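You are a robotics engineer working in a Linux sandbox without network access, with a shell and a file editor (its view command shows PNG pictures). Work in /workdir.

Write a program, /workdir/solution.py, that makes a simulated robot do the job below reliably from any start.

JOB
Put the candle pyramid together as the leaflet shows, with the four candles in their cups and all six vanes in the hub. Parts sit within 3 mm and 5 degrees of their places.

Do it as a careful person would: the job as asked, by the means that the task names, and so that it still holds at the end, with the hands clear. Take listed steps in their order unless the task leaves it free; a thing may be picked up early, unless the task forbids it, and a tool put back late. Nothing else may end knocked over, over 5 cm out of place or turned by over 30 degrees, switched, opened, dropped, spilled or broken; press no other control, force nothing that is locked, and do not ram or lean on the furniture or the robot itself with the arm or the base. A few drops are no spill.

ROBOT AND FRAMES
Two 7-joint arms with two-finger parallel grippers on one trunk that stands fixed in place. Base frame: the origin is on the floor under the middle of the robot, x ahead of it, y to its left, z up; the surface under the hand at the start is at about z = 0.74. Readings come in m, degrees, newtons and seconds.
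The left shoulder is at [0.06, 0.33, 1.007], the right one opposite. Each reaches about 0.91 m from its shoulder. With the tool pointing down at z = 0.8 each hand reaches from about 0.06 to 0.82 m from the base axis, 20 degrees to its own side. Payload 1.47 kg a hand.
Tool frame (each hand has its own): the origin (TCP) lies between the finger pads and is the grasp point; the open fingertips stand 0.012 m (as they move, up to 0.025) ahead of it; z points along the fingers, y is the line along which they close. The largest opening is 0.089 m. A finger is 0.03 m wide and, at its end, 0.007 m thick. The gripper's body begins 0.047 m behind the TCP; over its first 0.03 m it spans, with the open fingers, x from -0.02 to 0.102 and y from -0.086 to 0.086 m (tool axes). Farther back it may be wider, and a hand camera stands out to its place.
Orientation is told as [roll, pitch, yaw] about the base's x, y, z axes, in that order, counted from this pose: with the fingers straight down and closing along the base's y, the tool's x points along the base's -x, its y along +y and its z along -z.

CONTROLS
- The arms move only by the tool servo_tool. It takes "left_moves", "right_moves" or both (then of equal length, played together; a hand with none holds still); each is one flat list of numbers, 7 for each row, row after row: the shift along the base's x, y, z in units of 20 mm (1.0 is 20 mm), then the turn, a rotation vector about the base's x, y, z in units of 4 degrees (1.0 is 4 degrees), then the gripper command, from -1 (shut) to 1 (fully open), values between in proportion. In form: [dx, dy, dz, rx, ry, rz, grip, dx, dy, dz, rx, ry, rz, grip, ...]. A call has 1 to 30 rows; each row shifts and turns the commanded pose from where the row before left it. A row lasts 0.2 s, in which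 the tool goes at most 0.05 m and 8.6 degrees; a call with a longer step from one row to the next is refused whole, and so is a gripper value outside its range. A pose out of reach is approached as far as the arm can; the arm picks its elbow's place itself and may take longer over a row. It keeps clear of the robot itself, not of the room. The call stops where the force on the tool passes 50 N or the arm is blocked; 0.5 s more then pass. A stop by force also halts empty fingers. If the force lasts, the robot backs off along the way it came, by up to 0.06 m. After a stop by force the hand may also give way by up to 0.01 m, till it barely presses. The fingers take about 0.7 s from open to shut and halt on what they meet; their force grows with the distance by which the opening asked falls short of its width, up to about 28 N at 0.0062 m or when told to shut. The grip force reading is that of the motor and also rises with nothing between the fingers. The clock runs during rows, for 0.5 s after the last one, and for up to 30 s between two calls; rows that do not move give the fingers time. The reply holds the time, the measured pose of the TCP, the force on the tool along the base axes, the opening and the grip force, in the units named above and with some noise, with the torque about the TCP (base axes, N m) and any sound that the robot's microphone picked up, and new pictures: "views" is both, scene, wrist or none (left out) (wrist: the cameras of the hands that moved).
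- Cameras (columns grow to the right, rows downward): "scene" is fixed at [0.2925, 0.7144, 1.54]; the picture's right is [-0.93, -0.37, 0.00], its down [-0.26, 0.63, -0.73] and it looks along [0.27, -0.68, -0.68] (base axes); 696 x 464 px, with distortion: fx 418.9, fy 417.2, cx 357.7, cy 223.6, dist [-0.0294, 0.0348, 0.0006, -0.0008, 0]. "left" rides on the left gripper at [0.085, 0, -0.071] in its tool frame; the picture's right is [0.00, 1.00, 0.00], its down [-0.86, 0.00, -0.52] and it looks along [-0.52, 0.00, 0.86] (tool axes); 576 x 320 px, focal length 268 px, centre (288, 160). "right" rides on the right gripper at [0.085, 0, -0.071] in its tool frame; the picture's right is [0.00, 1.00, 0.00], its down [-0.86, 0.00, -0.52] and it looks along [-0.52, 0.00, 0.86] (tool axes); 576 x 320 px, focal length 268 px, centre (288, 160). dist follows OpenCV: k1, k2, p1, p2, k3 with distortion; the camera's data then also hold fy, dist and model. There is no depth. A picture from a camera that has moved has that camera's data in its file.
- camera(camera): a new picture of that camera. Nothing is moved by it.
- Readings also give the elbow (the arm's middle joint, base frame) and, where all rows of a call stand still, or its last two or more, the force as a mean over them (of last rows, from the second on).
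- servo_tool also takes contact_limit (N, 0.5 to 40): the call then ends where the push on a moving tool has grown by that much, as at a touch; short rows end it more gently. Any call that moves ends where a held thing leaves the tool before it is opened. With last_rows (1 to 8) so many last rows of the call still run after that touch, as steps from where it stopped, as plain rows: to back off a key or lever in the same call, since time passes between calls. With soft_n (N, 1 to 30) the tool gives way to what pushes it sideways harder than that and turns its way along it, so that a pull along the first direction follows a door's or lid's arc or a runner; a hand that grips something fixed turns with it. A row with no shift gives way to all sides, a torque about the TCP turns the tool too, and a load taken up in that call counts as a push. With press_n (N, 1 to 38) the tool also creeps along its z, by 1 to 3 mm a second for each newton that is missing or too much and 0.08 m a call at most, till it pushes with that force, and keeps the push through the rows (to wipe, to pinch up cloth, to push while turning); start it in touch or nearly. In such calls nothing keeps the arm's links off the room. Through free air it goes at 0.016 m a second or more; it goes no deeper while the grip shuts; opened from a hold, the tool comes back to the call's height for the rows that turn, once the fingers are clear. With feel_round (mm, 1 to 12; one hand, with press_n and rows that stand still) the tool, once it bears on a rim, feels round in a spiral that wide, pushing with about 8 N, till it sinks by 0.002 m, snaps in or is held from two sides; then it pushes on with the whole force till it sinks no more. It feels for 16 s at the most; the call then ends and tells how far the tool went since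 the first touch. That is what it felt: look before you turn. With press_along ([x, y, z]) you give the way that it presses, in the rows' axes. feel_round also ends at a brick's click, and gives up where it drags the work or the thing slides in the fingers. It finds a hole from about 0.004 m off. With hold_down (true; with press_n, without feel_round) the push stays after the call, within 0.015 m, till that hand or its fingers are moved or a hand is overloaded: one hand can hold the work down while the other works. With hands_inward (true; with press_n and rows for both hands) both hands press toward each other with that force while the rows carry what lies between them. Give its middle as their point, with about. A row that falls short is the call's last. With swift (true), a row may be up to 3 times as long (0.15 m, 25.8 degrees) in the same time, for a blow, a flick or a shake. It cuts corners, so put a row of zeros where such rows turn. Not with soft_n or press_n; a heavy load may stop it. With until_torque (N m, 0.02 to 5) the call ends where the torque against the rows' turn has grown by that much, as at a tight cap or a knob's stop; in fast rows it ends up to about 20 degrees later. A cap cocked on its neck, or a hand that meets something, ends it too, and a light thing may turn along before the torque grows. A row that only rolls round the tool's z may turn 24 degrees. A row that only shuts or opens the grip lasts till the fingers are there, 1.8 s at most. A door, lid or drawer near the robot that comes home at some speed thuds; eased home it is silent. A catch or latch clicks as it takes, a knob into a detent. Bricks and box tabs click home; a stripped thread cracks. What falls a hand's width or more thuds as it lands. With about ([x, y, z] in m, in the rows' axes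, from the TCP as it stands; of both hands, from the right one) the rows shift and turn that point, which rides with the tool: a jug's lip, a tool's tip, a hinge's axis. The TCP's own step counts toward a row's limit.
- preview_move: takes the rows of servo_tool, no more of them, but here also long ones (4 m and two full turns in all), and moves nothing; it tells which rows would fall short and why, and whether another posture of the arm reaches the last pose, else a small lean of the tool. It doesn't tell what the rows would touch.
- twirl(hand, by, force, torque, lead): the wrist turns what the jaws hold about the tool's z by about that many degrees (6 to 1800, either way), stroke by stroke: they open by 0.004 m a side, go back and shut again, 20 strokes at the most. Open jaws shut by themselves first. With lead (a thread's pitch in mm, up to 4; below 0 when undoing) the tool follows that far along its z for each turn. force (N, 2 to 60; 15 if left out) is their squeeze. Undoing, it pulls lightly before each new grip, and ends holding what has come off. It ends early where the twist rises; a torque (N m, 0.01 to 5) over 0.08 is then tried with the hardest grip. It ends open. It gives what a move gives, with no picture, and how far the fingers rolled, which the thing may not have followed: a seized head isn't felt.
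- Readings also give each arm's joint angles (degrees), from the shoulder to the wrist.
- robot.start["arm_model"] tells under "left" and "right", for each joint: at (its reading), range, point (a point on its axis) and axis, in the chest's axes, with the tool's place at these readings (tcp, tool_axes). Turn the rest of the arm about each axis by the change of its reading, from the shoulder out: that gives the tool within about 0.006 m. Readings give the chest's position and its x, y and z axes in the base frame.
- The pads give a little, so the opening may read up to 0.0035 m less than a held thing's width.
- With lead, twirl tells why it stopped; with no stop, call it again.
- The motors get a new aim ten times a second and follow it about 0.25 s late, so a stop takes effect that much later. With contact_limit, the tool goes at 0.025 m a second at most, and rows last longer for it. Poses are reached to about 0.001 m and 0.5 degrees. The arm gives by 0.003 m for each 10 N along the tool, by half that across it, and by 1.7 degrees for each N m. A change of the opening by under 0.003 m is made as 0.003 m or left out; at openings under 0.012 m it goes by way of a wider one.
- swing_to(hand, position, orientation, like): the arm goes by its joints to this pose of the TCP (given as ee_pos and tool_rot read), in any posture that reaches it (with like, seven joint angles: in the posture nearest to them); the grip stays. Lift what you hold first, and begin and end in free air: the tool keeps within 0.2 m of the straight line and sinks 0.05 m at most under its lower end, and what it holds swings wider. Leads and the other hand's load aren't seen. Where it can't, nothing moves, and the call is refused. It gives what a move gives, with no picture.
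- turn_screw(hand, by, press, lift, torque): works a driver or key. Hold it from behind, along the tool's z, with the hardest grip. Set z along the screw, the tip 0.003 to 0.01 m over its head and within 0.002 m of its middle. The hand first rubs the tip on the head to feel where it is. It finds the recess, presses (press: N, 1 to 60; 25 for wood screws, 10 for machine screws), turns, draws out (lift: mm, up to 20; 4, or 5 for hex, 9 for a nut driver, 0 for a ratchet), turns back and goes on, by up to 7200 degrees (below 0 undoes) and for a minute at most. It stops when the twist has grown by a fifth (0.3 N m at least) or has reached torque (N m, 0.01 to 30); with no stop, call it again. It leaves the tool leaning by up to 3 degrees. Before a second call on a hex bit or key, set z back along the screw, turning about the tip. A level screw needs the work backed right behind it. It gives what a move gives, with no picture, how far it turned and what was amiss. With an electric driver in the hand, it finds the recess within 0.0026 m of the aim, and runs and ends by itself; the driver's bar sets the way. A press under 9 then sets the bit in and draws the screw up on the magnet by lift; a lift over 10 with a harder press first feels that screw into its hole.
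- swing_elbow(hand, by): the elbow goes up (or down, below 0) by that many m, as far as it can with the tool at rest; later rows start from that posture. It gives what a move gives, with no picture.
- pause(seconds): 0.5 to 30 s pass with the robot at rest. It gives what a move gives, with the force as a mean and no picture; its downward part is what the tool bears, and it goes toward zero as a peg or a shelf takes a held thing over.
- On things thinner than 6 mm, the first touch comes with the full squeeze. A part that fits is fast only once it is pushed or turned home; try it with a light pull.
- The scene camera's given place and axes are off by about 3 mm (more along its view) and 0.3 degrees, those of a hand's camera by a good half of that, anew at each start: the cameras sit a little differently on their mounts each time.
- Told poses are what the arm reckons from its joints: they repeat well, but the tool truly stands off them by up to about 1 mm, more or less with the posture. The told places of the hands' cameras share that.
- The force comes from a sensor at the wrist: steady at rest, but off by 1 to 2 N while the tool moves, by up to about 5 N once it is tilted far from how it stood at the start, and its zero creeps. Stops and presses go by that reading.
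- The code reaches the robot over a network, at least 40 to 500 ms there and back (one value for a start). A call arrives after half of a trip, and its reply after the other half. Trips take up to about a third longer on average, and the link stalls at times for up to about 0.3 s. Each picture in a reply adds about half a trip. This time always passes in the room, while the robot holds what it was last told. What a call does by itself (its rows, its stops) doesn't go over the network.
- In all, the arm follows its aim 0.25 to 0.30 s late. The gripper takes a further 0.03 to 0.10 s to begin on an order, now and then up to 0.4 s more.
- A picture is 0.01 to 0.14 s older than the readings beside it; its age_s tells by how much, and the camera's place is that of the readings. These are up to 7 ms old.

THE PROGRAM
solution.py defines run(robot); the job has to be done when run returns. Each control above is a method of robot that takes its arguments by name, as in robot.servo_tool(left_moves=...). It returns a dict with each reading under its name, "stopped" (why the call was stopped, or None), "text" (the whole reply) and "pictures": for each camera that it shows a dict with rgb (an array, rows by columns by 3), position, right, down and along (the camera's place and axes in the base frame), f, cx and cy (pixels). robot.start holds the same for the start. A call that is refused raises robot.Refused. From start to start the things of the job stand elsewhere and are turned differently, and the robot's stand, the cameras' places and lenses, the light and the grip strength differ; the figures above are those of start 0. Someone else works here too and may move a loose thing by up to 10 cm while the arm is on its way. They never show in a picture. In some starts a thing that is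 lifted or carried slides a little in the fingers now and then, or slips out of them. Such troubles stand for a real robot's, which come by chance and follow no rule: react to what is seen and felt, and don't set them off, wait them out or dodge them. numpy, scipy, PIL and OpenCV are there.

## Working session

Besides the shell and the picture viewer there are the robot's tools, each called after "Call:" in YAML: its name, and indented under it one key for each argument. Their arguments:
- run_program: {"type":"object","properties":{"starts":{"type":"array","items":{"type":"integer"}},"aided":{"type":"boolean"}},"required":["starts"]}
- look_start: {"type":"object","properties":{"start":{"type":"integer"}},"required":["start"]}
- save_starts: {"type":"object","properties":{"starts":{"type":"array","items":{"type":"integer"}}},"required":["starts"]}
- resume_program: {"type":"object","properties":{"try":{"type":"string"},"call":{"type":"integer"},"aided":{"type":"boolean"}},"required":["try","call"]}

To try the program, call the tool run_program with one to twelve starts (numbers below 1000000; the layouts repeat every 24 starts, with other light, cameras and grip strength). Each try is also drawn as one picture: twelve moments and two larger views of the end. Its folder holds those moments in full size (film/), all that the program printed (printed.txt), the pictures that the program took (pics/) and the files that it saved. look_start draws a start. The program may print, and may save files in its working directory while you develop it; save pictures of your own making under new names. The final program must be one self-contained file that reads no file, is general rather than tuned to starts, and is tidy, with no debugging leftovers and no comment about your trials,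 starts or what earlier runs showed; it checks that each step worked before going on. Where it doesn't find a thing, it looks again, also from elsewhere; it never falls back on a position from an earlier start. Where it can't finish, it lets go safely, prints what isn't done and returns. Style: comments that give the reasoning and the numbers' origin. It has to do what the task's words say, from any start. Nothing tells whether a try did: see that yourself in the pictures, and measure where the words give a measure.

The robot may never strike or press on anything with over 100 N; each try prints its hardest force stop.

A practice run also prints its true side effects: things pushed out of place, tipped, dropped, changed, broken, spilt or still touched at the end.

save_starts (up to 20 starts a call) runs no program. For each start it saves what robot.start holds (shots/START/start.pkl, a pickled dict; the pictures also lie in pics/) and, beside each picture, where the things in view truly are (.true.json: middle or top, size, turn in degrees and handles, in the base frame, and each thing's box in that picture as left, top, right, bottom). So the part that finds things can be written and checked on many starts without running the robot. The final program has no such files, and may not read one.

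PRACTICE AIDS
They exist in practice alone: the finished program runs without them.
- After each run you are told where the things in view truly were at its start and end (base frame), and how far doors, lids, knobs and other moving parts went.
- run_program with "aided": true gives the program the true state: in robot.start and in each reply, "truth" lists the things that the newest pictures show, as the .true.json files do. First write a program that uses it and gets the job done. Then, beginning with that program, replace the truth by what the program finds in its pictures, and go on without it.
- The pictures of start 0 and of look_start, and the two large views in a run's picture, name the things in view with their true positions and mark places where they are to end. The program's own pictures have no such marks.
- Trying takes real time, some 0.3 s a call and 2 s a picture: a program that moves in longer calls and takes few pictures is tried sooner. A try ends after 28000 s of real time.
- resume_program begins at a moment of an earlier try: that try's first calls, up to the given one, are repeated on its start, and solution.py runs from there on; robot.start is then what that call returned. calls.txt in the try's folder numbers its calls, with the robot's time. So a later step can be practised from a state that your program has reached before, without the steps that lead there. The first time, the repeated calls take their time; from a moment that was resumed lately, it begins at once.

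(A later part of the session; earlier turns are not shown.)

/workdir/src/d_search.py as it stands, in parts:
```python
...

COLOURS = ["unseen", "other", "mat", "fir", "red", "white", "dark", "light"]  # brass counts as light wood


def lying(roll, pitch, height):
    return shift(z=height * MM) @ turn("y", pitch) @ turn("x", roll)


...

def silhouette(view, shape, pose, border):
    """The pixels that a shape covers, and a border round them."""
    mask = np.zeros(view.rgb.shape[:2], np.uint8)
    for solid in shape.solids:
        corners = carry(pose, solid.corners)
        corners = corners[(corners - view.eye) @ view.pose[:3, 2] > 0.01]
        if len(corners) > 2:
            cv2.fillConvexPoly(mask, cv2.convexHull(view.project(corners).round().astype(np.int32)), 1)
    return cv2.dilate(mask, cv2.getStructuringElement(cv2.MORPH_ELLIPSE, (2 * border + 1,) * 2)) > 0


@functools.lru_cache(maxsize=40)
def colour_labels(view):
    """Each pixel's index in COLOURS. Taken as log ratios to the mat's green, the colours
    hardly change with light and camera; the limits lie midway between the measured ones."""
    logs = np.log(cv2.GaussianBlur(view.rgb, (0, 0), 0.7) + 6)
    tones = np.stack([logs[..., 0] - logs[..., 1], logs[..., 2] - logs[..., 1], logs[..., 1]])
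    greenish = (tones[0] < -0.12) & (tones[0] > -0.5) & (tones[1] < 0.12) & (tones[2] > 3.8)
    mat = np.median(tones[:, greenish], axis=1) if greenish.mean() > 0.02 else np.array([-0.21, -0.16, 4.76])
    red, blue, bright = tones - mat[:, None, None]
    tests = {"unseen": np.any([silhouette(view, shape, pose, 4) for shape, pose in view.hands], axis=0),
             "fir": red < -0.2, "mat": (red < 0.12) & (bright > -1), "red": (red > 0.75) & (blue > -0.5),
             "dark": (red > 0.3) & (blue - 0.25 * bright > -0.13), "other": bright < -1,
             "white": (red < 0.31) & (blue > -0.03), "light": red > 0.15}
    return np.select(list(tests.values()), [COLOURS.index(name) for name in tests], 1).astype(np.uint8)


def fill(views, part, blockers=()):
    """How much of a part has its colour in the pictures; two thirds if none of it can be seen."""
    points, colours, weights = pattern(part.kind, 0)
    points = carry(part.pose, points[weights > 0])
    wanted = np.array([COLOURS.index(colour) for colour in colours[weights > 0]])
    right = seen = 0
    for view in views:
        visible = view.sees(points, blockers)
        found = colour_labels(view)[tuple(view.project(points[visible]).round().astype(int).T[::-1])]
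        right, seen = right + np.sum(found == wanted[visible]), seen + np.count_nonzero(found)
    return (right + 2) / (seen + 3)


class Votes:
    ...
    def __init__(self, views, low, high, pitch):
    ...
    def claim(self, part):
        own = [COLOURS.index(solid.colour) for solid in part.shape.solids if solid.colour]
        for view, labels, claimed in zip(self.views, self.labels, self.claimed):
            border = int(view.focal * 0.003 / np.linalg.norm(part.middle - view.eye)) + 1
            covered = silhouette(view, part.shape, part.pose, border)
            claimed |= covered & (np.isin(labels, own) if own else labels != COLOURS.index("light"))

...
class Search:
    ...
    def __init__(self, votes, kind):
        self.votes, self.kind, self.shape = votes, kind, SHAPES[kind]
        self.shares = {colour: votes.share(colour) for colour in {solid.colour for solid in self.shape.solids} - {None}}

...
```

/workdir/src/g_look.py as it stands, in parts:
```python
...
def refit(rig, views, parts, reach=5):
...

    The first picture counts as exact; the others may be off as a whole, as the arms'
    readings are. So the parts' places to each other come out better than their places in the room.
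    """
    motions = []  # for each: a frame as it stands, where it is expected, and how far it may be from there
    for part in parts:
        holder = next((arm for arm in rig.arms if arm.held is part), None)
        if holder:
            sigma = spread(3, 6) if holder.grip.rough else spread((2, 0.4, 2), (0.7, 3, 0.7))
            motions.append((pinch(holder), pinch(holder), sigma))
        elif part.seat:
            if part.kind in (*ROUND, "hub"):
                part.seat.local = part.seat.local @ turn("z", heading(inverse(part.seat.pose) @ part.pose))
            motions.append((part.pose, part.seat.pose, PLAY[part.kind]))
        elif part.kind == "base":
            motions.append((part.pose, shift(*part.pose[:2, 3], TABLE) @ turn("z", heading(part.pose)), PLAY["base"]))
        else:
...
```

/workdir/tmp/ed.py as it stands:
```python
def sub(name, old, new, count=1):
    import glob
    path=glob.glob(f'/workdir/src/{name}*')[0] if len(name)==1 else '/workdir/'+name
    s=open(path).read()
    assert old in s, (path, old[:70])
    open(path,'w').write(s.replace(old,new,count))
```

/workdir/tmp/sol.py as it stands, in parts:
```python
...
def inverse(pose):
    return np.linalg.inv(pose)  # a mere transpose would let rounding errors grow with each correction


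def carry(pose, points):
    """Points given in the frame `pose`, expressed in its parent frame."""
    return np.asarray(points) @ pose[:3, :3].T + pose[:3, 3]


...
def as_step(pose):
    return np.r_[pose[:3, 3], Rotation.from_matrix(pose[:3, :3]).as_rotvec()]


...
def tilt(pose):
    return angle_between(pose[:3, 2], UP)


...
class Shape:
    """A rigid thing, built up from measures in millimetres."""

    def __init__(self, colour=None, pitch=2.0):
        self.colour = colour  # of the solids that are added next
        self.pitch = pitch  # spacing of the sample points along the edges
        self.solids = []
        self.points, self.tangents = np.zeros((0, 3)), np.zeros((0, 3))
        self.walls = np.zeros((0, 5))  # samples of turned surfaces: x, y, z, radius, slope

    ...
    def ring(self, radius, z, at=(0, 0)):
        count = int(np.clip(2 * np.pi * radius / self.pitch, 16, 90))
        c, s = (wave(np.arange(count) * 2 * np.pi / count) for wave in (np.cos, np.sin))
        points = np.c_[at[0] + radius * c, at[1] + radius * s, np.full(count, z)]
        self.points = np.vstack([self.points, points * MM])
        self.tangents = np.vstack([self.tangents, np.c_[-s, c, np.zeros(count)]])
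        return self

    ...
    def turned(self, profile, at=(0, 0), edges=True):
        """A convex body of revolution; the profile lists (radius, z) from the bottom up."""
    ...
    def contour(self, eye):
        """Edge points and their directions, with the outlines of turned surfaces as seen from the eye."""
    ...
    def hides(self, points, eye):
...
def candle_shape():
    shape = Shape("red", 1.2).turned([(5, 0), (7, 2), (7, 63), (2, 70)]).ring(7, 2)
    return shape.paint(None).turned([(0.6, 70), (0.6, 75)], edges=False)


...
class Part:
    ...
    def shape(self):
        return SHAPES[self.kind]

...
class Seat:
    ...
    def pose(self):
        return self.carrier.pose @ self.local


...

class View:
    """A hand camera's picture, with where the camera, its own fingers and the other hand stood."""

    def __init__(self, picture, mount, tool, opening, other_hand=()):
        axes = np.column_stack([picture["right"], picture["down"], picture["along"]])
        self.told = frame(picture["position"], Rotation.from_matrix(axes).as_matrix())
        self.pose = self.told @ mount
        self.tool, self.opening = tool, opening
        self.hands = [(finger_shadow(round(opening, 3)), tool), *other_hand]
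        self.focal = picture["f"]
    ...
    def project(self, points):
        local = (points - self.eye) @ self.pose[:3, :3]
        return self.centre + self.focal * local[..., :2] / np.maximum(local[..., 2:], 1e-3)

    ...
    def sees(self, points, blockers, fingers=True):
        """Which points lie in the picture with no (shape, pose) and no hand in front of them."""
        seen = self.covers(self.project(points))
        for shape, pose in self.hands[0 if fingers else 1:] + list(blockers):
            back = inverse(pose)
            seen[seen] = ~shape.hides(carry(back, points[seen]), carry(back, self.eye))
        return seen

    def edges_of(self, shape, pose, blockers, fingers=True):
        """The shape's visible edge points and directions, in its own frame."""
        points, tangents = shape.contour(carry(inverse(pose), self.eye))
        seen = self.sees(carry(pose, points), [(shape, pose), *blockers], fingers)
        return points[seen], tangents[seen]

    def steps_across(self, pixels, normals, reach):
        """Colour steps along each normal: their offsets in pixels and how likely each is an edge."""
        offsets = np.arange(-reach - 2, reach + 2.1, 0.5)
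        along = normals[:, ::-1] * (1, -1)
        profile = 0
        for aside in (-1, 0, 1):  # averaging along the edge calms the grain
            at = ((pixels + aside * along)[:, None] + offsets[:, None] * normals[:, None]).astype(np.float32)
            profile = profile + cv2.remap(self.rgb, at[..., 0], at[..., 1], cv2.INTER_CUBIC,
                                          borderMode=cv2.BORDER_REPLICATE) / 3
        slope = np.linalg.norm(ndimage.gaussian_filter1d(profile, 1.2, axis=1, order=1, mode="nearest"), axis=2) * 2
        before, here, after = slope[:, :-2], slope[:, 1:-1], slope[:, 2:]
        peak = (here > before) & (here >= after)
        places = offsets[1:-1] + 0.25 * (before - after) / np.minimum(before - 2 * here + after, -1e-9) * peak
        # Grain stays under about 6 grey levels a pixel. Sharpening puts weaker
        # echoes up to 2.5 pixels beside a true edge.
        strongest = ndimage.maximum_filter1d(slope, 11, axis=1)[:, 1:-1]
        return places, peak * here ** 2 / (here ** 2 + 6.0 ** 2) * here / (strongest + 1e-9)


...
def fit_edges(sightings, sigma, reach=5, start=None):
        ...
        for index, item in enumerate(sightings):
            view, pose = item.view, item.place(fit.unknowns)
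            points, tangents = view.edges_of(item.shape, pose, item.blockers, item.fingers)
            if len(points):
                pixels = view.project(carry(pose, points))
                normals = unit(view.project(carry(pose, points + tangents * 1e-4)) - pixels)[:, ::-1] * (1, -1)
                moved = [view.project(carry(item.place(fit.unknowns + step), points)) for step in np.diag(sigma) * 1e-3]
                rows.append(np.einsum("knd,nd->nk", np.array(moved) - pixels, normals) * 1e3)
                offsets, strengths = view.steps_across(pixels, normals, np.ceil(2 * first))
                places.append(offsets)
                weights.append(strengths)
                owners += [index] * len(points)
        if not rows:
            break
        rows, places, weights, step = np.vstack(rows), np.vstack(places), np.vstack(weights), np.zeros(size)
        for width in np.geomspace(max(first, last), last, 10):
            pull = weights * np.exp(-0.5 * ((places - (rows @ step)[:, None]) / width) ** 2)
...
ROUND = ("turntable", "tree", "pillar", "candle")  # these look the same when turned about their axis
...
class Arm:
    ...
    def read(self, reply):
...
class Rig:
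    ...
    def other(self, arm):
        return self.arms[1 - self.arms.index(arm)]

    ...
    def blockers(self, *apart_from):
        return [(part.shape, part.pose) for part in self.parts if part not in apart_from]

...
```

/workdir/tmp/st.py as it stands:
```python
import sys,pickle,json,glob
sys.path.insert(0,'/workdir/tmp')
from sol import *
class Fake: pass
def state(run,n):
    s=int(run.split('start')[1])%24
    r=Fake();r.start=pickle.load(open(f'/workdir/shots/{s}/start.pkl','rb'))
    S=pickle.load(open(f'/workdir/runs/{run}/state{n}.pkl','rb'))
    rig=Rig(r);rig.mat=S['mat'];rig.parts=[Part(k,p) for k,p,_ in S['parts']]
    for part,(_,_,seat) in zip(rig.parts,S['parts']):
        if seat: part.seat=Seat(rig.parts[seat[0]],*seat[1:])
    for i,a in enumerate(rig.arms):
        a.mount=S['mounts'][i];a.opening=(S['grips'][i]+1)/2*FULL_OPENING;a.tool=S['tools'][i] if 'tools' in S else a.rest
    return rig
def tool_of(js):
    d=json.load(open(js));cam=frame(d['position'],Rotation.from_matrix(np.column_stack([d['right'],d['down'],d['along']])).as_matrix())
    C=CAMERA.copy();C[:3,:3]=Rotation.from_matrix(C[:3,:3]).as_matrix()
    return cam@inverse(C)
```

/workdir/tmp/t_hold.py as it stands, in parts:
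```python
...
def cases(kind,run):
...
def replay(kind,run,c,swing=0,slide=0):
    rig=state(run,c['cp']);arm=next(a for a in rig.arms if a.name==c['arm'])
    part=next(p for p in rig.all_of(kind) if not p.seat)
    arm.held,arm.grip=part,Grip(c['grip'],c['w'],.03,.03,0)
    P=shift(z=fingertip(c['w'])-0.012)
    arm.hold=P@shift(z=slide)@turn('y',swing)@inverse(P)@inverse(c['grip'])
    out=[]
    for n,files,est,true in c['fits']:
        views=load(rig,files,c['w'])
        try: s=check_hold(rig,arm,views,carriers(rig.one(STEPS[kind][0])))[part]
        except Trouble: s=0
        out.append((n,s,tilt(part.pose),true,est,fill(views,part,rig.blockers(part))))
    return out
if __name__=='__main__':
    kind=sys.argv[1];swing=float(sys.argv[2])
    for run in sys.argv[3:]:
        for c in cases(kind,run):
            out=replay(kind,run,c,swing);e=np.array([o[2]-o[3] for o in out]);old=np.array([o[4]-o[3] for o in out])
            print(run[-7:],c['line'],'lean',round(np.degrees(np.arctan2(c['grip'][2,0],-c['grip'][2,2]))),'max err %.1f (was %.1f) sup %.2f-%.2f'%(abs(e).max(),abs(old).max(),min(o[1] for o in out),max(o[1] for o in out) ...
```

View /workdir/tmp/v.png

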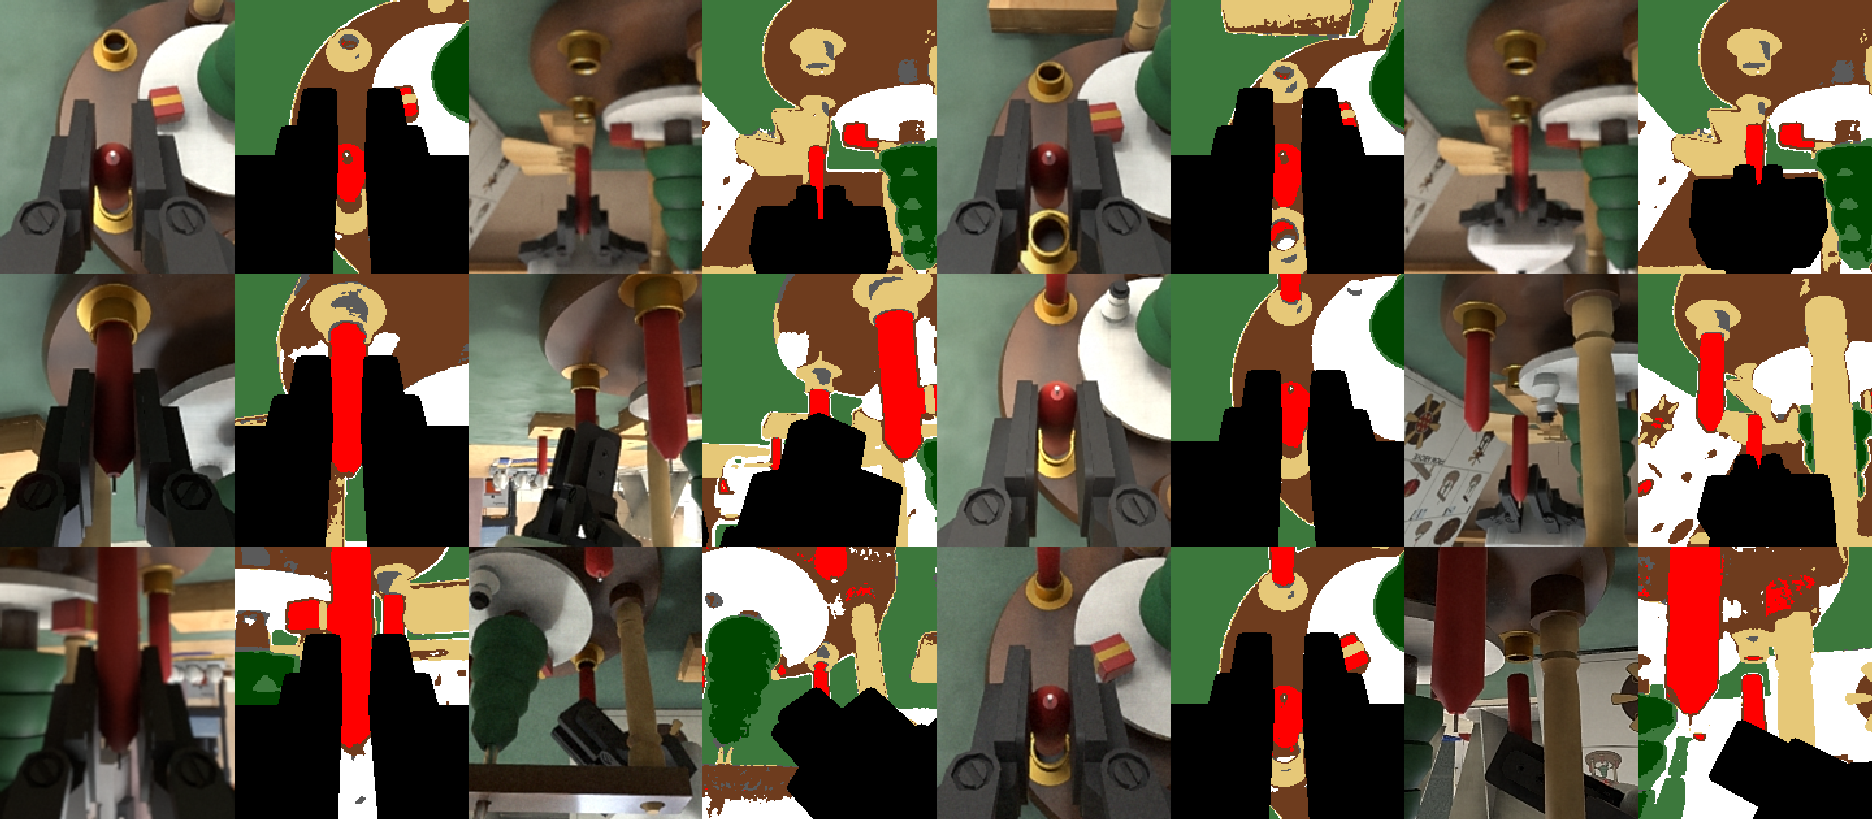

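```bash
cd /workdir && cp -r src tmp/src_020 && cat > tmp/e1.py <<'E'
import sys; sys.path.insert(0,'/workdir/tmp')
from ed import sub
sub('a','''    def __init__(self, colour=None, pitch=2.0):
        self.colour = colour  # of the solids that are added next
        self.pitch = pitch  # spacing of the sample points along the edges
''','''    def __init__(self, colour=None, pitch=2.0, plain=False):
        self.colour = colour  # of the solids that are added next
        self.pitch = pitch  # spacing of the sample points along the edges
        self.plain = colour if plain else None  # a plain thing shows no edges but where its colour ends
''')
sub('b','''    shape = Shape("red", 1.2).turned([(5, 0), (7, 2), (7, 63), (2, 70)]).ring(7, 2)
''','''    shape = Shape("red", 1.2, plain=True).turned([(5, 0), (7, 2), (7, 63), (2, 70)]).ring(5, 0).ring(7, 2).ring(7, 63)
''')
sub('c','''class View:
''','''COLOURS = ["unseen", "other", "mat", "fir", "red", "white", "dark", "light"]  # brass counts as light wood


class View:
''')
sub('d','''COLOURS = ["unseen", "other", "mat", "fir", "red", "white", "dark", "light"]  # brass counts as light wood


def lying''','''def lying''')
sub('c','''        points, tangents = shape.contour(carry(inverse(pose), self.eye))
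        seen = self.sees(carry(pose, points), [(shape, pose), *blockers], fingers)
        return points[seen], tangents[seen]

    def steps_across(self, pixels, normals, reach):
        """Colour steps along each normal: their offsets in pixels and how likely each is an edge."""
''','''        eye = carry(inverse(pose), self.eye)
        points, tangents = shape.contour(eye)
        ends = points + (points - eye) * bool(shape.plain)  # on an outline, the sight line goes on past the body
        seen = ~shape.hides(ends, eye)
        seen[seen] = self.sees(carry(pose, points[seen]), blockers, fingers)
        return points[seen], tangents[seen]

    def silhouette(self, shape, pose, border):
        """The pixels that a shape covers, and a border round them."""
        mask = np.zeros(self.rgb.shape[:2], np.uint8)
        for solid in shape.solids:
            corners = carry(pose, solid.corners)
            corners = corners[(corners - self.eye) @ self.pose[:3, 2] > 0.01]
            if len(corners) > 2:
                cv2.fillConvexPoly(mask, cv2.convexHull(self.project(corners).round().astype(np.int32)), 1)
        return cv2.dilate(mask, cv2.getStructuringElement(cv2.MORPH_ELLIPSE, (2 * border + 1,) * 2)) > 0

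    @functools.cached_property
    def colours(self):
        """Each pixel's index in COLOURS. Taken as log ratios to the mat's green, the colours
        hardly change with light and camera; the limits lie midway between the measured ones."""
        logs = np.log(cv2.GaussianBlur(self.rgb, (0, 0), 0.7) + 6)
        tones = np.stack([logs[..., 0] - logs[..., 1], logs[..., 2] - logs[..., 1], logs[..., 1]])
        greenish = (tones[0] < -0.12) & (tones[0] > -0.5) & (tones[1] < 0.12) & (tones[2] > 3.8)
        mat = np.median(tones[:, greenish], axis=1) if greenish.mean() > 0.02 else np.array([-0.21, -0.16, 4.76])
        red, blue, bright = tones - mat[:, None, None]
        tests = {"fir": red < -0.2, "mat": (red < 0.12) & (bright > -1), "red": (red > 0.75) & (blue > -0.5),
                 "dark": (red > 0.3) & (blue - 0.25 * bright > -0.13), "other": bright < -1,
                 "white": (red < 0.31) & (blue > -0.03), "light": red > 0.15}
        return np.select(list(tests.values()), [COLOURS.index(name) for name in tests], 1).astype(np.uint8)

    @functools.cached_property
    def labels(self):
        """The colours, with what the hands cover marked as unseen."""
        return self.colours * ~np.any([self.silhouette(shape, pose, 4) for shape, pose in self.hands], axis=0)

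    def steps_across(self, pixels, normals, reach, colour=None):
        """Colour steps along each normal: their offsets in pixels and how likely each is an edge.
        With a colour, only the steps count that have it on one side and not on the other."""
        def sampled(image, aside=0):
            at = ((pixels + aside * normals[:, ::-1] * (1, -1))[:, None] + offsets[:, None] * normals[:, None]).astype(np.float32)
            return cv2.remap(image, at[..., 0], at[..., 1], cv2.INTER_CUBIC, borderMode=cv2.BORDER_REPLICATE)

''')
sub('c','''        along = normals[:, ::-1] * (1, -1)
        profile = 0
        for aside in (-1, 0, 1):  # averaging along the edge calms the grain
            at = ((pixels + aside * along)[:, None] + offsets[:, None] * normals[:, None]).astype(np.float32)
            profile = profile + cv2.remap(self.rgb, at[..., 0], at[..., 1], cv2.INTER_CUBIC,
                                          borderMode=cv2.BORDER_REPLICATE) / 3
        slope = np.linalg.norm(ndimage.gaussian_filter1d(profile, 1.2, axis=1, order=1, mode="nearest"), axis=2) * 2
        before, here, after = slope[:, :-2], slope[:, 1:-1], slope[:, 2:]
        peak = (here > before) & (here >= after)
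''','''        profile = sum(sampled(self.rgb, aside) for aside in (-1, 0, 1)) / 3  # averaging along the edge calms the grain
        slope = np.linalg.norm(ndimage.gaussian_filter1d(profile, 1.2, axis=1, order=1, mode="nearest"), axis=2) * 2
        before, here, after = slope[:, :-2], slope[:, 1:-1], slope[:, 2:]
        peak = (here > before) & (here >= after)
        if colour:
            inside = sampled(np.float32(self.colours == COLOURS.index(colour))) > 0.5
            peak &= (ndimage.maximum_filter1d(inside, 11, axis=1) != ndimage.minimum_filter1d(inside, 11, axis=1))[:, 1:-1]
''')
sub('c','view.steps_across(pixels, normals, np.ceil(2 * first))','view.steps_across(pixels, normals, np.ceil(2 * first), item.shape.plain)')
s=open('/workdir/src/d_search.py').read()
a=s.index('def silhouette(');b=s.index('def fill(')
s=s[:a]+s[b:]
s=s.replace('colour_labels(view)','view.labels').replace('silhouette(view, part.shape','view.silhouette(part.shape')
open('/workdir/src/d_search.py','w').write(s)
E
python3 tmp/e1.py && grep -n "colour_labels\|silhouette" src/*.py dev/*.py; python3 build.py && cat > tmp/hc.sh <<'E'
#!/bin/bash
python3 tmp/t_hold.py candle $1 020_start13 020_start17 020_start9 020_start12 > tmp/h1.txt &
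python3 tmp/t_hold.py candle $1 020_start2 020_start6 019_start1 019_start20 019_start23 > tmp/h2.txt; wait
cat tmp/h1.txt tmp/h2.txt | awk -v t=${2:-1.5} '{ if ($7>t) print; else {n++; s+=$7; split($11,a,"-"); if (m==""||a[1]<m) m=a[1]} } END {print n" fine, mean max err "s/n" least support "m}'
E
chmod +x tmp/hc.sh; tmp/hc.sh 0
```

```text
src/c_vision.py:58:    def silhouette(self, shape, pose, border):
src/c_vision.py:85:        return self.colours * ~np.any([self.silhouette(shape, pose, 4) for shape, pose in self.hands], axis=0)
src/d_search.py:76:            covered = view.silhouette(part.shape, part.pose, border)
start13 637 lean 60 max err 3.9 (was 21.3) sup 0.68-0.83 78[0.74 4/0] 79[0.79 7/5] 80[0.83 10/9] 81[0.77 16/14] 82[0.80 15/14] 83[0.76 18/16] 84[0.77 19/16] 85[0.74 23/20] 86[0.74 22/20]
start17 484 lean 60 max err 2.9 (was 20.1) sup 0.58-0.76 39[0.65 2/0] 40[0.68 8/6] 41[0.76 9/9] 42[0.74 10/10] 43[0.72 10/10] 44[0.70 14/14] 45[0.65 19/17] 46[0.71 22/21] 47[0.58 22/21]
start17 706 lean 60 max err 4.3 (was 20.7) sup 0.54-0.75 85[0.69 2/0] 86[0.72 5/3] 87[0.72 7/7] 88[0.64 11/11] 89[0.64 12/11] 90[0.75 13/12] 91[0.68 15/15] 92[0.67 19/19] 93[0.61 20/19]
start17 819 lean 60 max err 2.7 (was 6.3) sup 0.66-0.76 105[0.68 0/0] 106[0.66 3/4] 107[0.70 3/4] 108[0.68 4/4] 109[0.72 7/5] 110[0.70 7/6] 111[0.75 11/10] 112[0.76 11/10] 113[0.69 13/10]
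start12 580 lean -15 max err 1.7 (was 0.5) sup 0.79-0.81 
start12 615 lean -15 max err 6.4 (was 9.8) sup 0.00-0.84 70[0.81 0/1] 71[0.54 2/0] 72[0.00 3/0] 73[0.00 6/0] 74[0.55 9/10] 75[0.57 2/2] 76[0.52 1/0] 77[0.00 4/0] 78[0.56 5/6]
_start2 562 lean -30 max err 2.4 (was 3.7) sup 0.61-0.73 
_start1 379 lean -15 max err 1.6 (was 1.4) sup 0.70-0.76 
start20 484 lean -30 max err 3.6 (was 3.8) sup 0.57-0.66 40[0.66 4/0] 41[0.57 2/4] 42[0.65 2/3]
start20 518 lean -45 max err 2.7 (was 3.0) sup 0.50-0.67 45[0.67 3/0] 46[0.58 1/2] 47[0.58 1/2] 48[0.58 5/7] 49[0.58 2/2] 50[0.50 3/2]
28 fine, mean max err 0.810714 least support 0.61
```

```bash
cd /workdir && cat > tmp/t_show.py <<'E'
import sys
sys.path.insert(0,'/workdir/tmp')
import t_hold
from t_hold import *
kind,run,line=sys.argv[1],sys.argv[2],int(sys.argv[3]);want=[int(a) for a in sys.argv[4:]]
c=next(c for c in cases(kind,run) if c['line']==line)
pal=np.array([(0,0,0),(90,90,90),(60,120,60),(0,70,0),(0,0,255),(255,255,255),(30,60,110),(120,200,230)],np.uint8)
last={}
def fitted(rig,views,parts,fit,shown):
    row=[]
    for k,v in enumerate(views):
        p=parts[0];px=v.project(carry(p.pose,v.edges_of(p.shape,p.pose,rig.blockers(p))[0]))
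        cx,cy=np.clip(v.project(p.middle).round().astype(int),(70,90),(576-70,320-90));s=(slice(cy-90,cy+90),slice(cx-70,cx+70))
        for im in (v.rgb[s][...,::-1].astype(np.uint8),pal[v.colours][s]):
            im=cv2.resize(im,None,fx=3,fy=3,interpolation=cv2.INTER_NEAREST)
            for q in (px-(cx-70,cy-90)+0.5)*3: cv2.circle(im,tuple(q.round().astype(int).tolist()),1,(255,255,0),-1)
            row.append(im)
    last[views[0].told.tobytes()+views[0].rgb[:4].tobytes()]=np.hstack(row)
sol.fitted=fitted
print(replay(kind,run,c))
rows=list(last.values())
cv2.imwrite('tmp/v.png',np.vstack([rows[k] for k in want]))
E
python3 tmp/t_show.py candle 020_start12 615 1 2 | tr -d 'np.float64()' | cut -c1-600
```

```text
['70', 3208100859, 03585998182113, 10, 09, 095283018879253, '71', 3205382, 18188929102282, 00, 07, 0990719071905, '72', 0, 3029800270822, 00, 09, 09825398253983, '73', 0, 1550522171, 00, 98, 0938153815385, '7', 320553737, 93093889330725, 100, 77, 0990719071905, '75', 320593127, 2393730337517, 20, 22, 0990719071905, '7', 3205183325, 0751538278559, 00, 01, 09905037735891, '77', 0, 39335713379733, 00, 2, 09923079230792, '78', 320559233, 5113120728210, 0, 5, 098113207571981, '79', 32051825, 090258710109055, 10, 09, 09905037735891, '80', 320927381, 21110773382511, 10, 22, 092215093392, '81', 320800
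```

View /workdir/tmp/v.png

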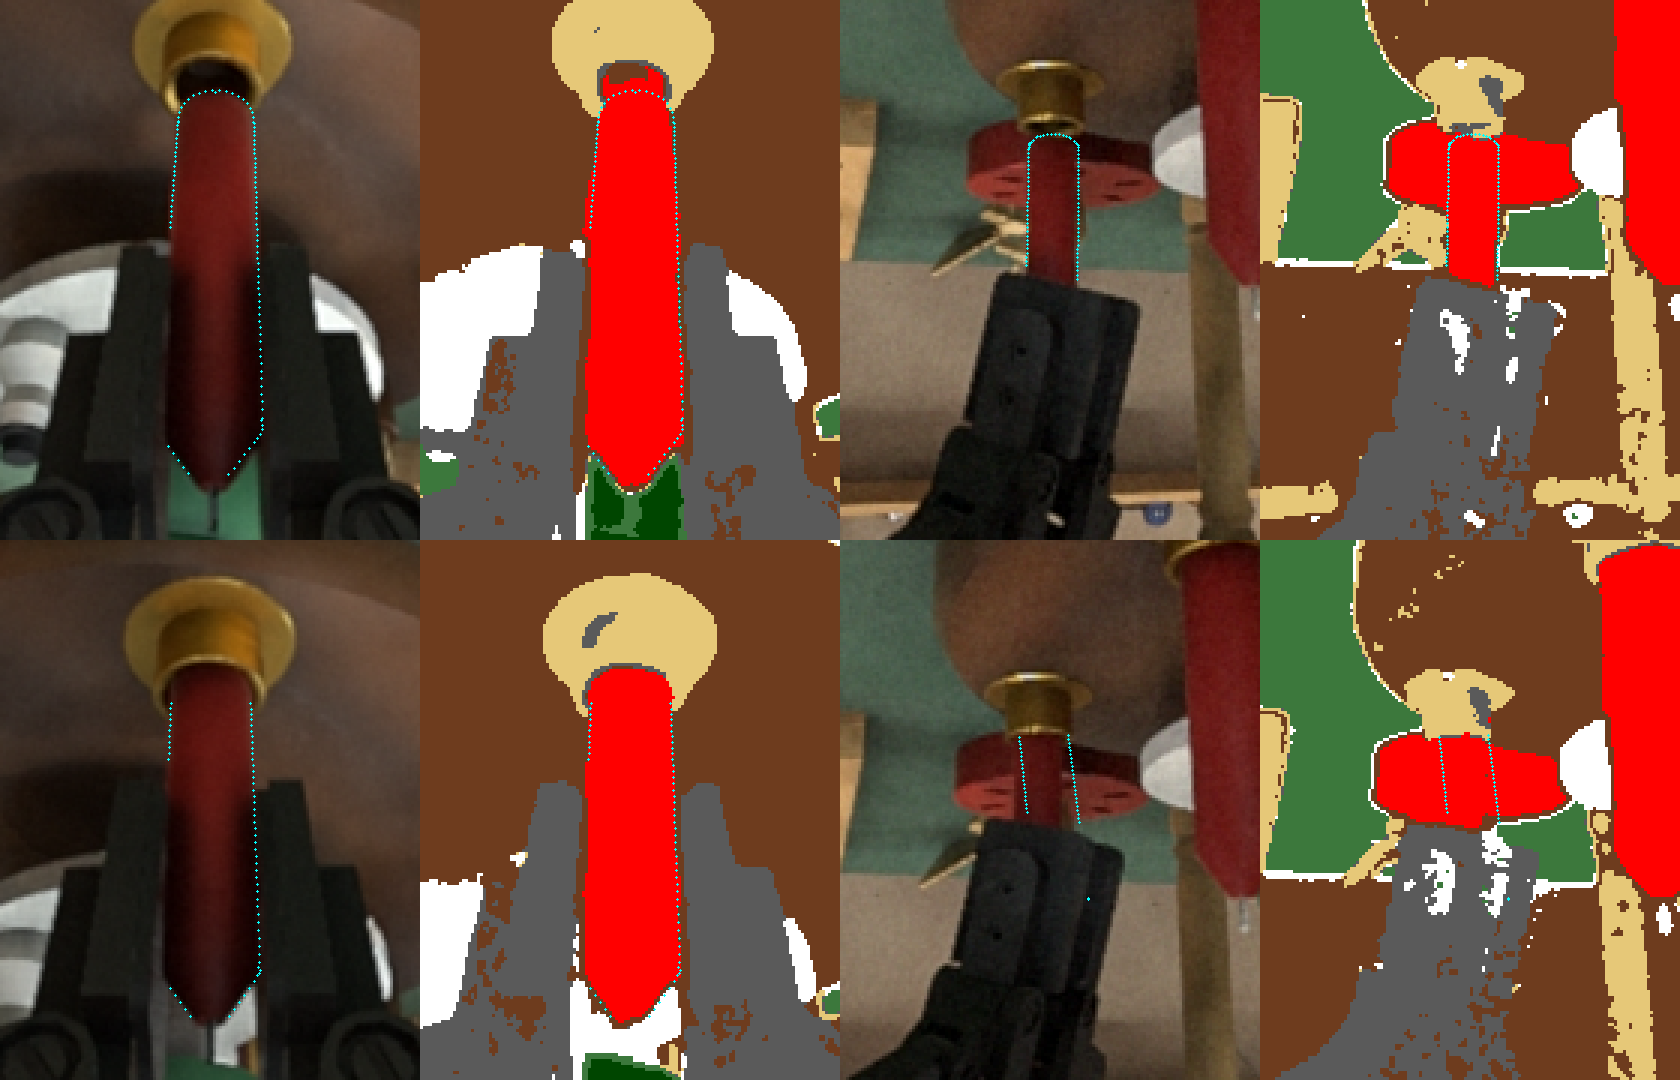

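```bash
cd /workdir && python3 - <<'E'
import sys; sys.path.insert(0,'/workdir/tmp')
from ed import sub
sub('c','''            inside = sampled(np.float32(self.colours == COLOURS.index(colour))) > 0.5
            peak &= (ndimage.maximum_filter1d(inside, 11, axis=1) != ndimage.minimum_filter1d(inside, 11, axis=1))[:, 1:-1]
''','''            inside = sampled(np.float32(self.colours == COLOURS.index(colour))) > 0.5
            peak &= ndimage.maximum_filter1d(inside, 9, axis=1)[:, 1:-1]
''')
sub('c','only the steps count that have it on one side and not on the other.','only the steps count that have it within two pixels.')
E
python3 build.py; tmp/hc.sh 0 2; echo TIGHT; sed -i 's/spread((2, 0.4, 2), (0.7, 3, 0.7))/spread((1, 0.3, 1), (0.5, 1, 0.5))/' src/g_look.py; python3 build.py; tmp/hc.sh 0 2
```

```text
start13 637 lean 60 max err 6.6 (was 21.3) sup 0.65-0.78 78[0.67 7/0] 79[0.76 8/5] 80[0.78 13/9] 81[0.73 18/14] 82[0.78 16/14] 83[0.73 20/16] 84[0.77 21/16] 85[0.73 23/20] 86[0.73 22/20]
start17 484 lean 60 max err 17.2 (was 20.1) sup 0.56-0.76 39[0.64 3/0] 40[0.61 10/6] 41[0.72 9/9] 42[0.73 12/10] 43[0.74 10/10] 44[0.56 19/14] 45[0.56 24/17] 46[0.65 24/21] 47[0.60 27/21]
start17 706 lean 60 max err 4.7 (was 20.7) sup 0.51-0.73 85[0.63 3/0] 86[0.64 7/3] 87[0.69 8/7] 88[0.65 12/11] 89[0.62 13/11] 90[0.73 13/12] 91[0.66 16/15] 92[0.64 20/19] 93[0.62 20/19]
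start17 819 lean 60 max err 2.9 (was 6.3) sup 0.63-0.77 105[0.72 3/0] 106[0.64 3/4] 107[0.67 3/4] 108[0.68 4/4] 109[0.67 7/5] 110[0.67 7/6] 111[0.77 11/10] 112[0.76 11/10] 113[0.69 13/10]
_start2 562 lean -30 max err 2.9 (was 3.7) sup 0.69-0.73 79[0.69 2/0] 80[0.69 1/4] 81[0.73 1/4]
start20 484 lean -30 max err 4.7 (was 3.8) sup 0.66-0.73 40[0.73 5/0] 41[0.66 2/4] 42[0.71 3/3]
start20 518 lean -45 max err 2.7 (was 3.0) sup 0.51-0.67 45[0.67 3/0] 46[0.57 1/2] 47[0.51 1/2] 48[0.61 6/7] 49[0.60 1/2] 50[0.51 3/2]
31 fine, mean max err 0.964516 least support 0.58
TIGHT
start13 637 lean 60 max err 4.3 (was 21.3) sup 0.65-0.81 78[0.73 1/0] 79[0.79 6/5] 80[0.81 10/9] 81[0.77 15/14] 82[0.79 15/14] 83[0.73 18/16] 84[0.76 20/16] 85[0.73 23/20] 86[0.74 23/20]
start17 484 lean 60 max err 8.7 (was 20.1) sup 0.55-0.73 39[0.64 2/0] 40[0.63 9/6] 41[0.71 11/9] 42[0.71 12/10] 43[0.73 10/10] 44[0.69 15/14] 45[0.63 19/17] 46[0.67 23/21] 47[0.56 23/21]
start17 706 lean 60 max err 6.8 (was 20.7) sup 0.53-0.73 85[0.64 1/0] 86[0.68 3/3] 87[0.73 7/7] 88[0.63 11/11] 89[0.60 12/11] 90[0.72 13/12] 91[0.66 16/15] 92[0.63 20/19] 93[0.61 20/19]
start17 819 lean 60 max err 2.6 (was 6.3) sup 0.64-0.77 105[0.71 3/0] 106[0.69 5/4] 107[0.67 6/4] 108[0.64 6/4] 109[0.69 7/5] 110[0.68 7/6] 111[0.76 11/10] 112[0.77 11/10] 113[0.69 13/10]
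_start2 562 lean -30 max err 2.4 (was 3.7) sup 0.65-0.74 
start20 518 lean -45 max err 2.9 (was 3.0) sup 0.46-0.67 45[0.67 3/0] 46[0.57 1/2] 47[0.53 1/2] 48[0.59 7/7] 49[0.60 2/2] 50[0.46 2/2]
32 fine, mean max err 0.740625 least support 0.56
```

```bash
cd /workdir && python3 - <<'E'
import sys; sys.path.insert(0,'/workdir/tmp')
from ed import sub
sub('c','''        slope = np.linalg.norm(ndimage.gaussian_filter1d(profile, 1.2, axis=1, order=1, mode="nearest"), axis=2) * 2
''','''        slope = np.linalg.norm(ndimage.gaussian_filter1d(profile, 1.2, axis=1, order=1, mode="nearest"), axis=2) * 2
        if colour:
            inside = sampled(np.float32(self.colours == COLOURS.index(colour)))
            border = np.abs(ndimage.gaussian_filter1d(inside, 2.5, axis=1, order=1, mode="nearest")) * 2
            slope = np.hypot(slope * np.minimum(border / GATE, 1), BOOST * border)
''')
sub('c','''        if colour:
            inside = sampled(np.float32(self.colours == COLOURS.index(colour))) > 0.5
            peak &= ndimage.maximum_filter1d(inside, 9, axis=1)[:, 1:-1]
''','')
sub('c','class View:','import os\nGATE,BOOST=float(os.environ.get("GATE",0.1)),float(os.environ.get("BOOST",30))\nclass View:')
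E
python3 build.py; for g in "0.1 30" "0.1 0" "100 60"; do set -- $g; echo == $g; GATE=$1 BOOST=$2 tmp/hc.sh 0 2 | cut -c1-230; done
```

```text
== 0.1 30
start13 637 lean 60 max err 3.3 (was 21.3) sup 0.74-0.86 78[0.80 2/0] 79[0.82 8/5] 80[0.86 12/9] 81[0.82 16/14] 82[0.83 16/14] 83[0.82 18/16] 84[0.82 19/16] 85[0.80 23/20] 86[0.81 22/20]
start17 484 lean 60 max err 3.1 (was 20.1) sup 0.67-0.88 39[0.76 3/0] 40[0.81 9/6] 41[0.80 12/9] 42[0.88 12/10] 43[0.78 12/10] 44[0.76 16/14] 45[0.81 20/17] 46[0.81 23/21] 47[0.76 23/21]
start17 706 lean 60 max err 4.4 (was 20.7) sup 0.58-0.86 85[0.77 2/0] 86[0.83 6/3] 87[0.83 9/7] 88[0.82 13/11] 89[0.76 13/11] 90[0.86 14/12] 91[0.80 16/15] 92[0.80 20/19] 93[0.78 20/19]
start12 615 lean -15 max err 4.0 (was 9.8) sup 0.52-0.83 70[0.82 1/1] 71[0.57 1/0] 72[0.54 3/0] 73[0.55 4/0] 74[0.58 9/10] 75[0.62 2/2] 76[0.59 1/0] 77[0.52 2/0] 78[0.58 5/6]
_start2 562 lean -30 max err 2.3 (was 3.7) sup 0.68-0.78 
start20 518 lean -45 max err 3.2 (was 3.0) sup 0.57-0.64 45[0.64 3/0] 46[0.57 1/2] 47[0.59 2/2] 48[0.61 4/7] 49[0.63 1/2] 50[0.59 1/2]
32 fine, mean max err 0.796875 least support 0.59
== 0.1 0
start13 637 lean 60 max err 3.0 (was 21.3) sup 0.68-0.87 78[0.80 2/0] 79[0.82 8/5] 80[0.87 10/9] 81[0.82 14/14] 82[0.84 16/14] 83[0.80 18/16] 84[0.82 19/16] 85[0.78 23/20] 86[0.79 22/20]
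start17 484 lean 60 max err 3.1 (was 20.1) sup 0.65-0.83 39[0.71 3/0] 40[0.78 9/6] 41[0.78 12/9] 42[0.83 12/10] 43[0.75 12/10] 44[0.76 16/14] 45[0.74 19/17] 46[0.77 23/21] 47[0.65 23/21]
start17 706 lean 60 max err 4.2 (was 20.7) sup 0.59-0.81 85[0.71 2/0] 86[0.78 6/3] 87[0.77 9/7] 88[0.73 12/11] 89[0.74 12/11] 90[0.81 13/12] 91[0.70 16/15] 92[0.74 20/19] 93[0.72 20/19]
start12 615 lean -15 max err 3.6 (was 9.8) sup 0.00-0.83 70[0.80 1/1] 71[0.55 1/0] 72[0.46 3/0] 73[0.45 4/0] 74[0.54 9/10] 75[0.56 2/2] 76[0.56 1/0] 77[0.00 2/0] 78[0.54 6/6]
_start2 562 lean -30 max err 2.2 (was 3.7) sup 0.60-0.73 
start20 518 lean -45 max err 2.9 (was 3.0) sup 0.51-0.68 45[0.68 3/0] 46[0.61 1/2] 47[0.51 1/2] 48[0.62 6/7] 49[0.61 2/2] 50[0.56 1/2]
32 fine, mean max err 0.834375 least support 0.60
== 100 60
start13 467 lean -15 max err 3.5 (was 0.5) sup 0.45-0.53 51[0.49 4/0] 52[0.45 0/1] 53[0.53 3/1]
start13 502 lean -15 max err 7.6 (was 7.9) sup 0.00-0.59 56[0.00 0/0] 57[0.00 3/1] 58[0.00 2/0] 59[0.48 3/1] 60[0.00 12/8] 61[0.00 4/2] 62[0.00 8/0] 63[0.46 4/1] 64[0.00 13/9]
start13 637 lean 60 max err 21.0 (was 21.3) sup 0.50-0.72 78[0.63 20/0] 79[0.61 25/5] 80[0.62 30/9] 81[0.61 34/14] 82[0.59 34/14] 83[0.62 36/16] 84[0.59 37/16] 85[0.57 26/20] 86[0.69 26/20]
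start17 414 lean -15 max err 3.3 (was 1.1) sup 0.00-0.50 29[0.00 2/0] 30[0.47 2/0] 31[0.50 3/0]
start17 448 lean -15 max err 10.6 (was 0.9) sup 0.49-0.56 34[0.50 11/0] 35[0.49 5/0] 36[0.56 6/1]
start17 484 lean 60 max err 17.1 (was 20.1) sup 0.57-0.84 39[0.60 17/0] 40[0.65 22/6] 41[0.70 26/9] 42[0.72 27/10] 43[0.68 27/10] 44[0.72 31/14] 45[0.74 34/17] 46[0.75 38/21] 47[0.84 37/21]
start17 706 lean 60 max err 17.3 (was 20.7) sup 0.54-0.82 85[0.60 4/0] 86[0.65 8/3] 87[0.71 11/7] 88[0.74 14/11] 89[0.73 14/11] 90[0.73 15/12] 91[0.79 18/15] 92[0.82 22/19] 93[0.74 22/19]
start17 819 lean 60 max err 15.4 (was 6.3) sup 0.54-0.65 105[0.59 15/0] 106[0.59 19/4] 107[0.56 18/4] 108[0.60 18/4] 109[0.65 20/5] 110[0.54 21/6] 111[0.59 25/10] 112[0.59 25/10] 113[0.61 24/10]
_start9 474 lean -45 max err 5.6 (was 0.3) sup 0.52-0.59 41[0.52 4/0] 42[0.52 6/0] 43[0.59 5/0]
_start9 511 lean 60 max err 17.2 (was 2.3) sup 0.53-0.63 46[0.56 1/1] 47[0.56 5/0] 48[0.53 7/3] 49[0.53 7/3] 50[0.57 3/1] 51[0.62 18/1] 52[0.63 1/1] 53[0.63 4/3] 54[0.55 7/5]
start12 508 lean -15 max err 5.0 (was 1.0) sup 0.00-0.58 54[0.00 5/0] 55[0.00 6/1] 56[0.00 4/0] 57[0.58 4/0]
start12 580 lean -15 max err 2.6 (was 0.5) sup 0.53-0.65 65[0.53 2/0] 66[0.54 3/0] 67[0.65 3/0]
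start12 615 lean -15 max err 3.7 (was 9.8) sup 0.00-0.59 70[0.51 1/1] 71[0.00 3/0] 72[0.58 1/0] 73[0.58 1/0] 74[0.45 13/10] 75[0.00 2/2] 76[0.00 1/0] 77[0.54 2/0] 78[0.00 6/6]
_start2 489 lean -15 max err 4.4 (was 1.5) sup 0.00-0.57 68[0.57 1/0] 69[0.46 5/1] 70[0.00 4/0] 71[0.55 3/0]
_start2 527 lean -15 max err 7.5 (was 1.3) sup 0.00-0.51 74[0.51 5/0] 75[0.48 3/1] 76[0.00 8/1]
_start2 598 lean -15 max err 2.2 (was 0.7) sup 0.45-0.60 
_start6 477 lean -15 max err 2.7 (was 0.7) sup 0.48-0.59 51[0.56 0/0] 52[0.48 3/0] 53[0.50 1/0] 54[0.48 1/1] 55[0.59 2/1]
_start6 523 lean -30 max err 2.1 (was 0.8) sup 0.55-0.66 
_start6 569 lean -45 max err 3.3 (was 0.7) sup 0.51-0.54 65[0.51 3/0] 66[0.51 2/0] 67[0.54 0/0]
_start6 605 lean 60 max err 3.4 (was 2.7) sup 0.50-0.57 70[0.51 3/0] 71[0.56 4/1] 72[0.57 3/0] 73[0.50 5/3] 74[0.56 5/3]
_start1 332 lean -30 max err 4.6 (was 0.9) sup 0.00-0.52 27[0.50 2/0] 28[0.00 5/0] 29[0.45 3/0] 30[0.00 4/0] 31[0.52 4/0]
_start1 379 lean -15 max err 5.7 (was 1.4) sup 0.45-0.51 34[0.45 4/0] 35[0.46 6/0] 36[0.47 3/2] 37[0.51 1/2]
_start1 416 lean -15 max err 3.2 (was 0.7) sup 0.00-0.61 40[0.52 1/0] 41[0.00 4/1] 42[0.61 2/1]
start20 414 lean -15 max err 2.2 (was 0.6) sup 0.00-0.56 
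start20 518 lean -45 max err 5.7 (was 3.0) sup 0.00-0.49 45[0.49 6/0] 46[0.00 3/2] 47[0.47 3/2] 48[0.47 3/7] 49[0.47 1/2] 50[0.00 3/2]
start23 462 lean -30 max err 2.2 (was 0.9) sup 0.51-0.58 
12 fine, mean max err 1.08333 least support 0.00
```

```bash
cd /workdir && python3 - <<'E'
import sys; sys.path.insert(0,'/workdir/tmp')
from ed import sub
sub('c','import os\nGATE,BOOST=float(os.environ.get("GATE",0.1)),float(os.environ.get("BOOST",30))\n','')
sub('c','''            slope = np.hypot(slope * np.minimum(border / GATE, 1), BOOST * border)
''','''            # That border also counts as a step of 30 grey levels, for where both sides are dark.
            slope = np.hypot(slope * np.minimum(10 * border, 1), 30 * border)
''')
sub('c','With a colour, only the steps count that have it within two pixels.','With a colour, only the steps near the border of that colour count.')
s=open('/workdir/tmp/t_hold.py').read()
s=s.replace("kind=sys.argv[1];swing=float(sys.argv[2])","kind=sys.argv[1];swing,slide=(list(map(float,sys.argv[2].split(',')))+[0])[:2]").replace("replay(kind,run,c,swing);","replay(kind,run,c,swing,slide/1000);")
s=s.replace("out.append((n,s,tilt(part.pose),true,est,fill(views,part,rig.blockers(part))))","out.append((n,s,tilt(part.pose),true,est,fill(views,part,rig.blockers(part)),part.pose.copy()))")
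open('/workdir/tmp/t_hold.py','w').write(s)
E
python3 build.py; cat > tmp/t_slip.py <<'E'
# how well a wrong start (a slip) is recovered: foot error (mm) / angle against the undisturbed replay, for the first two fits
import sys
sys.path.insert(0,'/workdir/tmp')
from t_hold import *
for kind in sys.argv[1].split(','):
  res={}
  for run in sys.argv[2:]:
    for c in list(cases(kind,run))[-2:]:
        c['fits']=c['fits'][:2]
        ref=replay(kind,run,c)
        for sw,sl in ((3,0),(-3,2),(7,-3),(-8,-5),(14,-9)):
            out=replay(kind,run,c,sw,sl/1000)
            d=inverse(ref[-1][6])@out[-1][6]
            res.setdefault((sw,sl),[]).append((np.linalg.norm(d[:2,3])*1000,abs(d[2,3])*1000,tilt(d) if kind in ROUND else np.degrees(np.linalg.norm(as_step(d)[3:])),out[-1][1]))
  for k,v in res.items():
    v=np.array(v);bad=v[(v[:,0]>1)|(v[:,1]>1.5)|(v[:,2]>2)]
    print(kind,k,len(v),'median',np.median(v,0).round(1).tolist(),'bad',bad.round(1).tolist(),flush=True)
E
(python3 tmp/t_slip.py candle,pillar,tree 020_start13 020_start9 020_start12 020_start2 019_start20 019_start1 > tmp/h1.txt &  python3 tmp/t_slip.py vane,hub,bar,turntable 020_start9 020_start12 020_start2 019_start20 019_start1 > tmp/h2.txt; wait); cat tmp/h1.txt tmp/h2.txt
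```

```text
candle (3, 0) 12 median [0.1, 0.1, 0.5, 0.7] bad [[1.3, 0.3, 1.4, 0.8], [0.0, 0.1, 2.5, 0.6], [0.4, 7.3, 2.5, 0.6]]
candle (-3, 2) 12 median [0.1, 0.0, 0.3, 0.7] bad [[0.3, 6.9, 0.9, 0.6]]
candle (7, -3) 12 median [0.3, 0.1, 1.0, 0.7] bad [[1.5, 0.4, 1.6, 0.8], [0.3, 0.2, 2.3, 0.7], [0.3, 0.0, 3.7, 0.6], [0.3, 7.3, 0.5, 0.6]]
candle (-8, -5) 12 median [0.3, 0.2, 1.3, 0.7] bad [[1.1, 0.3, 3.5, 0.7], [9.0, 0.4, 9.0, 0.8], [0.6, 0.3, 3.8, 0.6], [0.3, 0.2, 3.5, 0.6], [0.3, 7.2, 0.4, 0.6]]
candle (14, -9) 12 median [0.2, 0.1, 0.4, 0.7] bad [[1.7, 0.9, 2.1, 0.8], [0.6, 0.1, 3.8, 0.6], [0.2, 0.1, 3.4, 0.6], [0.3, 7.3, 0.5, 0.6]]
pillar (3, 0) 12 median [0.0, 0.0, 0.0, 0.7] bad []
pillar (-3, 2) 12 median [0.0, 0.0, 0.0, 0.7] bad []
pillar (7, -3) 12 median [0.0, 0.0, 0.0, 0.7] bad []
pillar (-8, -5) 12 median [0.0, 0.0, 0.0, 0.7] bad []
pillar (14, -9) 12 median [0.0, 0.0, 0.0, 0.7] bad []
tree (3, 0) 6 median [0.0, 0.0, 0.0, 0.8] bad []
tree (-3, 2) 6 median [0.0, 0.0, 0.0, 0.8] bad []
tree (7, -3) 6 median [0.0, 0.0, 0.0, 0.8] bad []
tree (-8, -5) 6 median [0.0, 0.0, 0.2, 0.8] bad []
tree (14, -9) 6 median [0.0, 0.0, 0.0, 0.8] bad []
vane (3, 0) 9 median [0.0, 0.0, 0.0, 0.7] bad []
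vane (-3, 2) 9 median [0.0, 0.0, 0.0, 0.7] bad []
vane (7, -3) 9 median [0.0, 0.1, 0.0, 0.7] bad []
vane (-8, -5) 9 median [0.0, 0.1, 0.1, 0.7] bad []
vane (14, -9) 9 median [0.0, 0.1, 0.1, 0.7] bad []
hub (3, 0) 5 median [0.0, 0.0, 0.0, 0.8] bad []
hub (-3, 2) 5 median [0.0, 0.0, 0.0, 0.8] bad []
hub (7, -3) 5 median [0.0, 0.0, 0.0, 0.8] bad []
hub (-8, -5) 5 median [0.0, 0.0, 0.0, 0.8] bad []
hub (14, -9) 5 median [0.0, 0.0, 0.0, 0.8] bad []
bar (3, 0) 5 median [0.0, 0.0, 0.0, 0.8] bad []
bar (-3, 2) 5 median [0.0, 0.0, 0.0, 0.8] bad []
bar (7, -3) 5 median [0.0, 0.0, 0.0, 0.8] bad []
bar (-8, -5) 5 median [0.0, 0.0, 0.1, 0.8] bad []
bar (14, -9) 5 median [0.0, 0.0, 0.0, 0.8] bad []
turntable (3, 0) 5 median [0.0, 0.0, 0.0, 0.7] bad []
turntable (-3, 2) 5 median [0.0, 0.0, 0.0, 0.7] bad []
turntable (7, -3) 5 median [0.0, 0.0, 0.0, 0.7] bad []
turntable (-8, -5) 5 median [0.0, 0.0, 0.0, 0.7] bad []
turntable (14, -9) 5 median [0.0, 0.0, 0.0, 0.7] bad []
```

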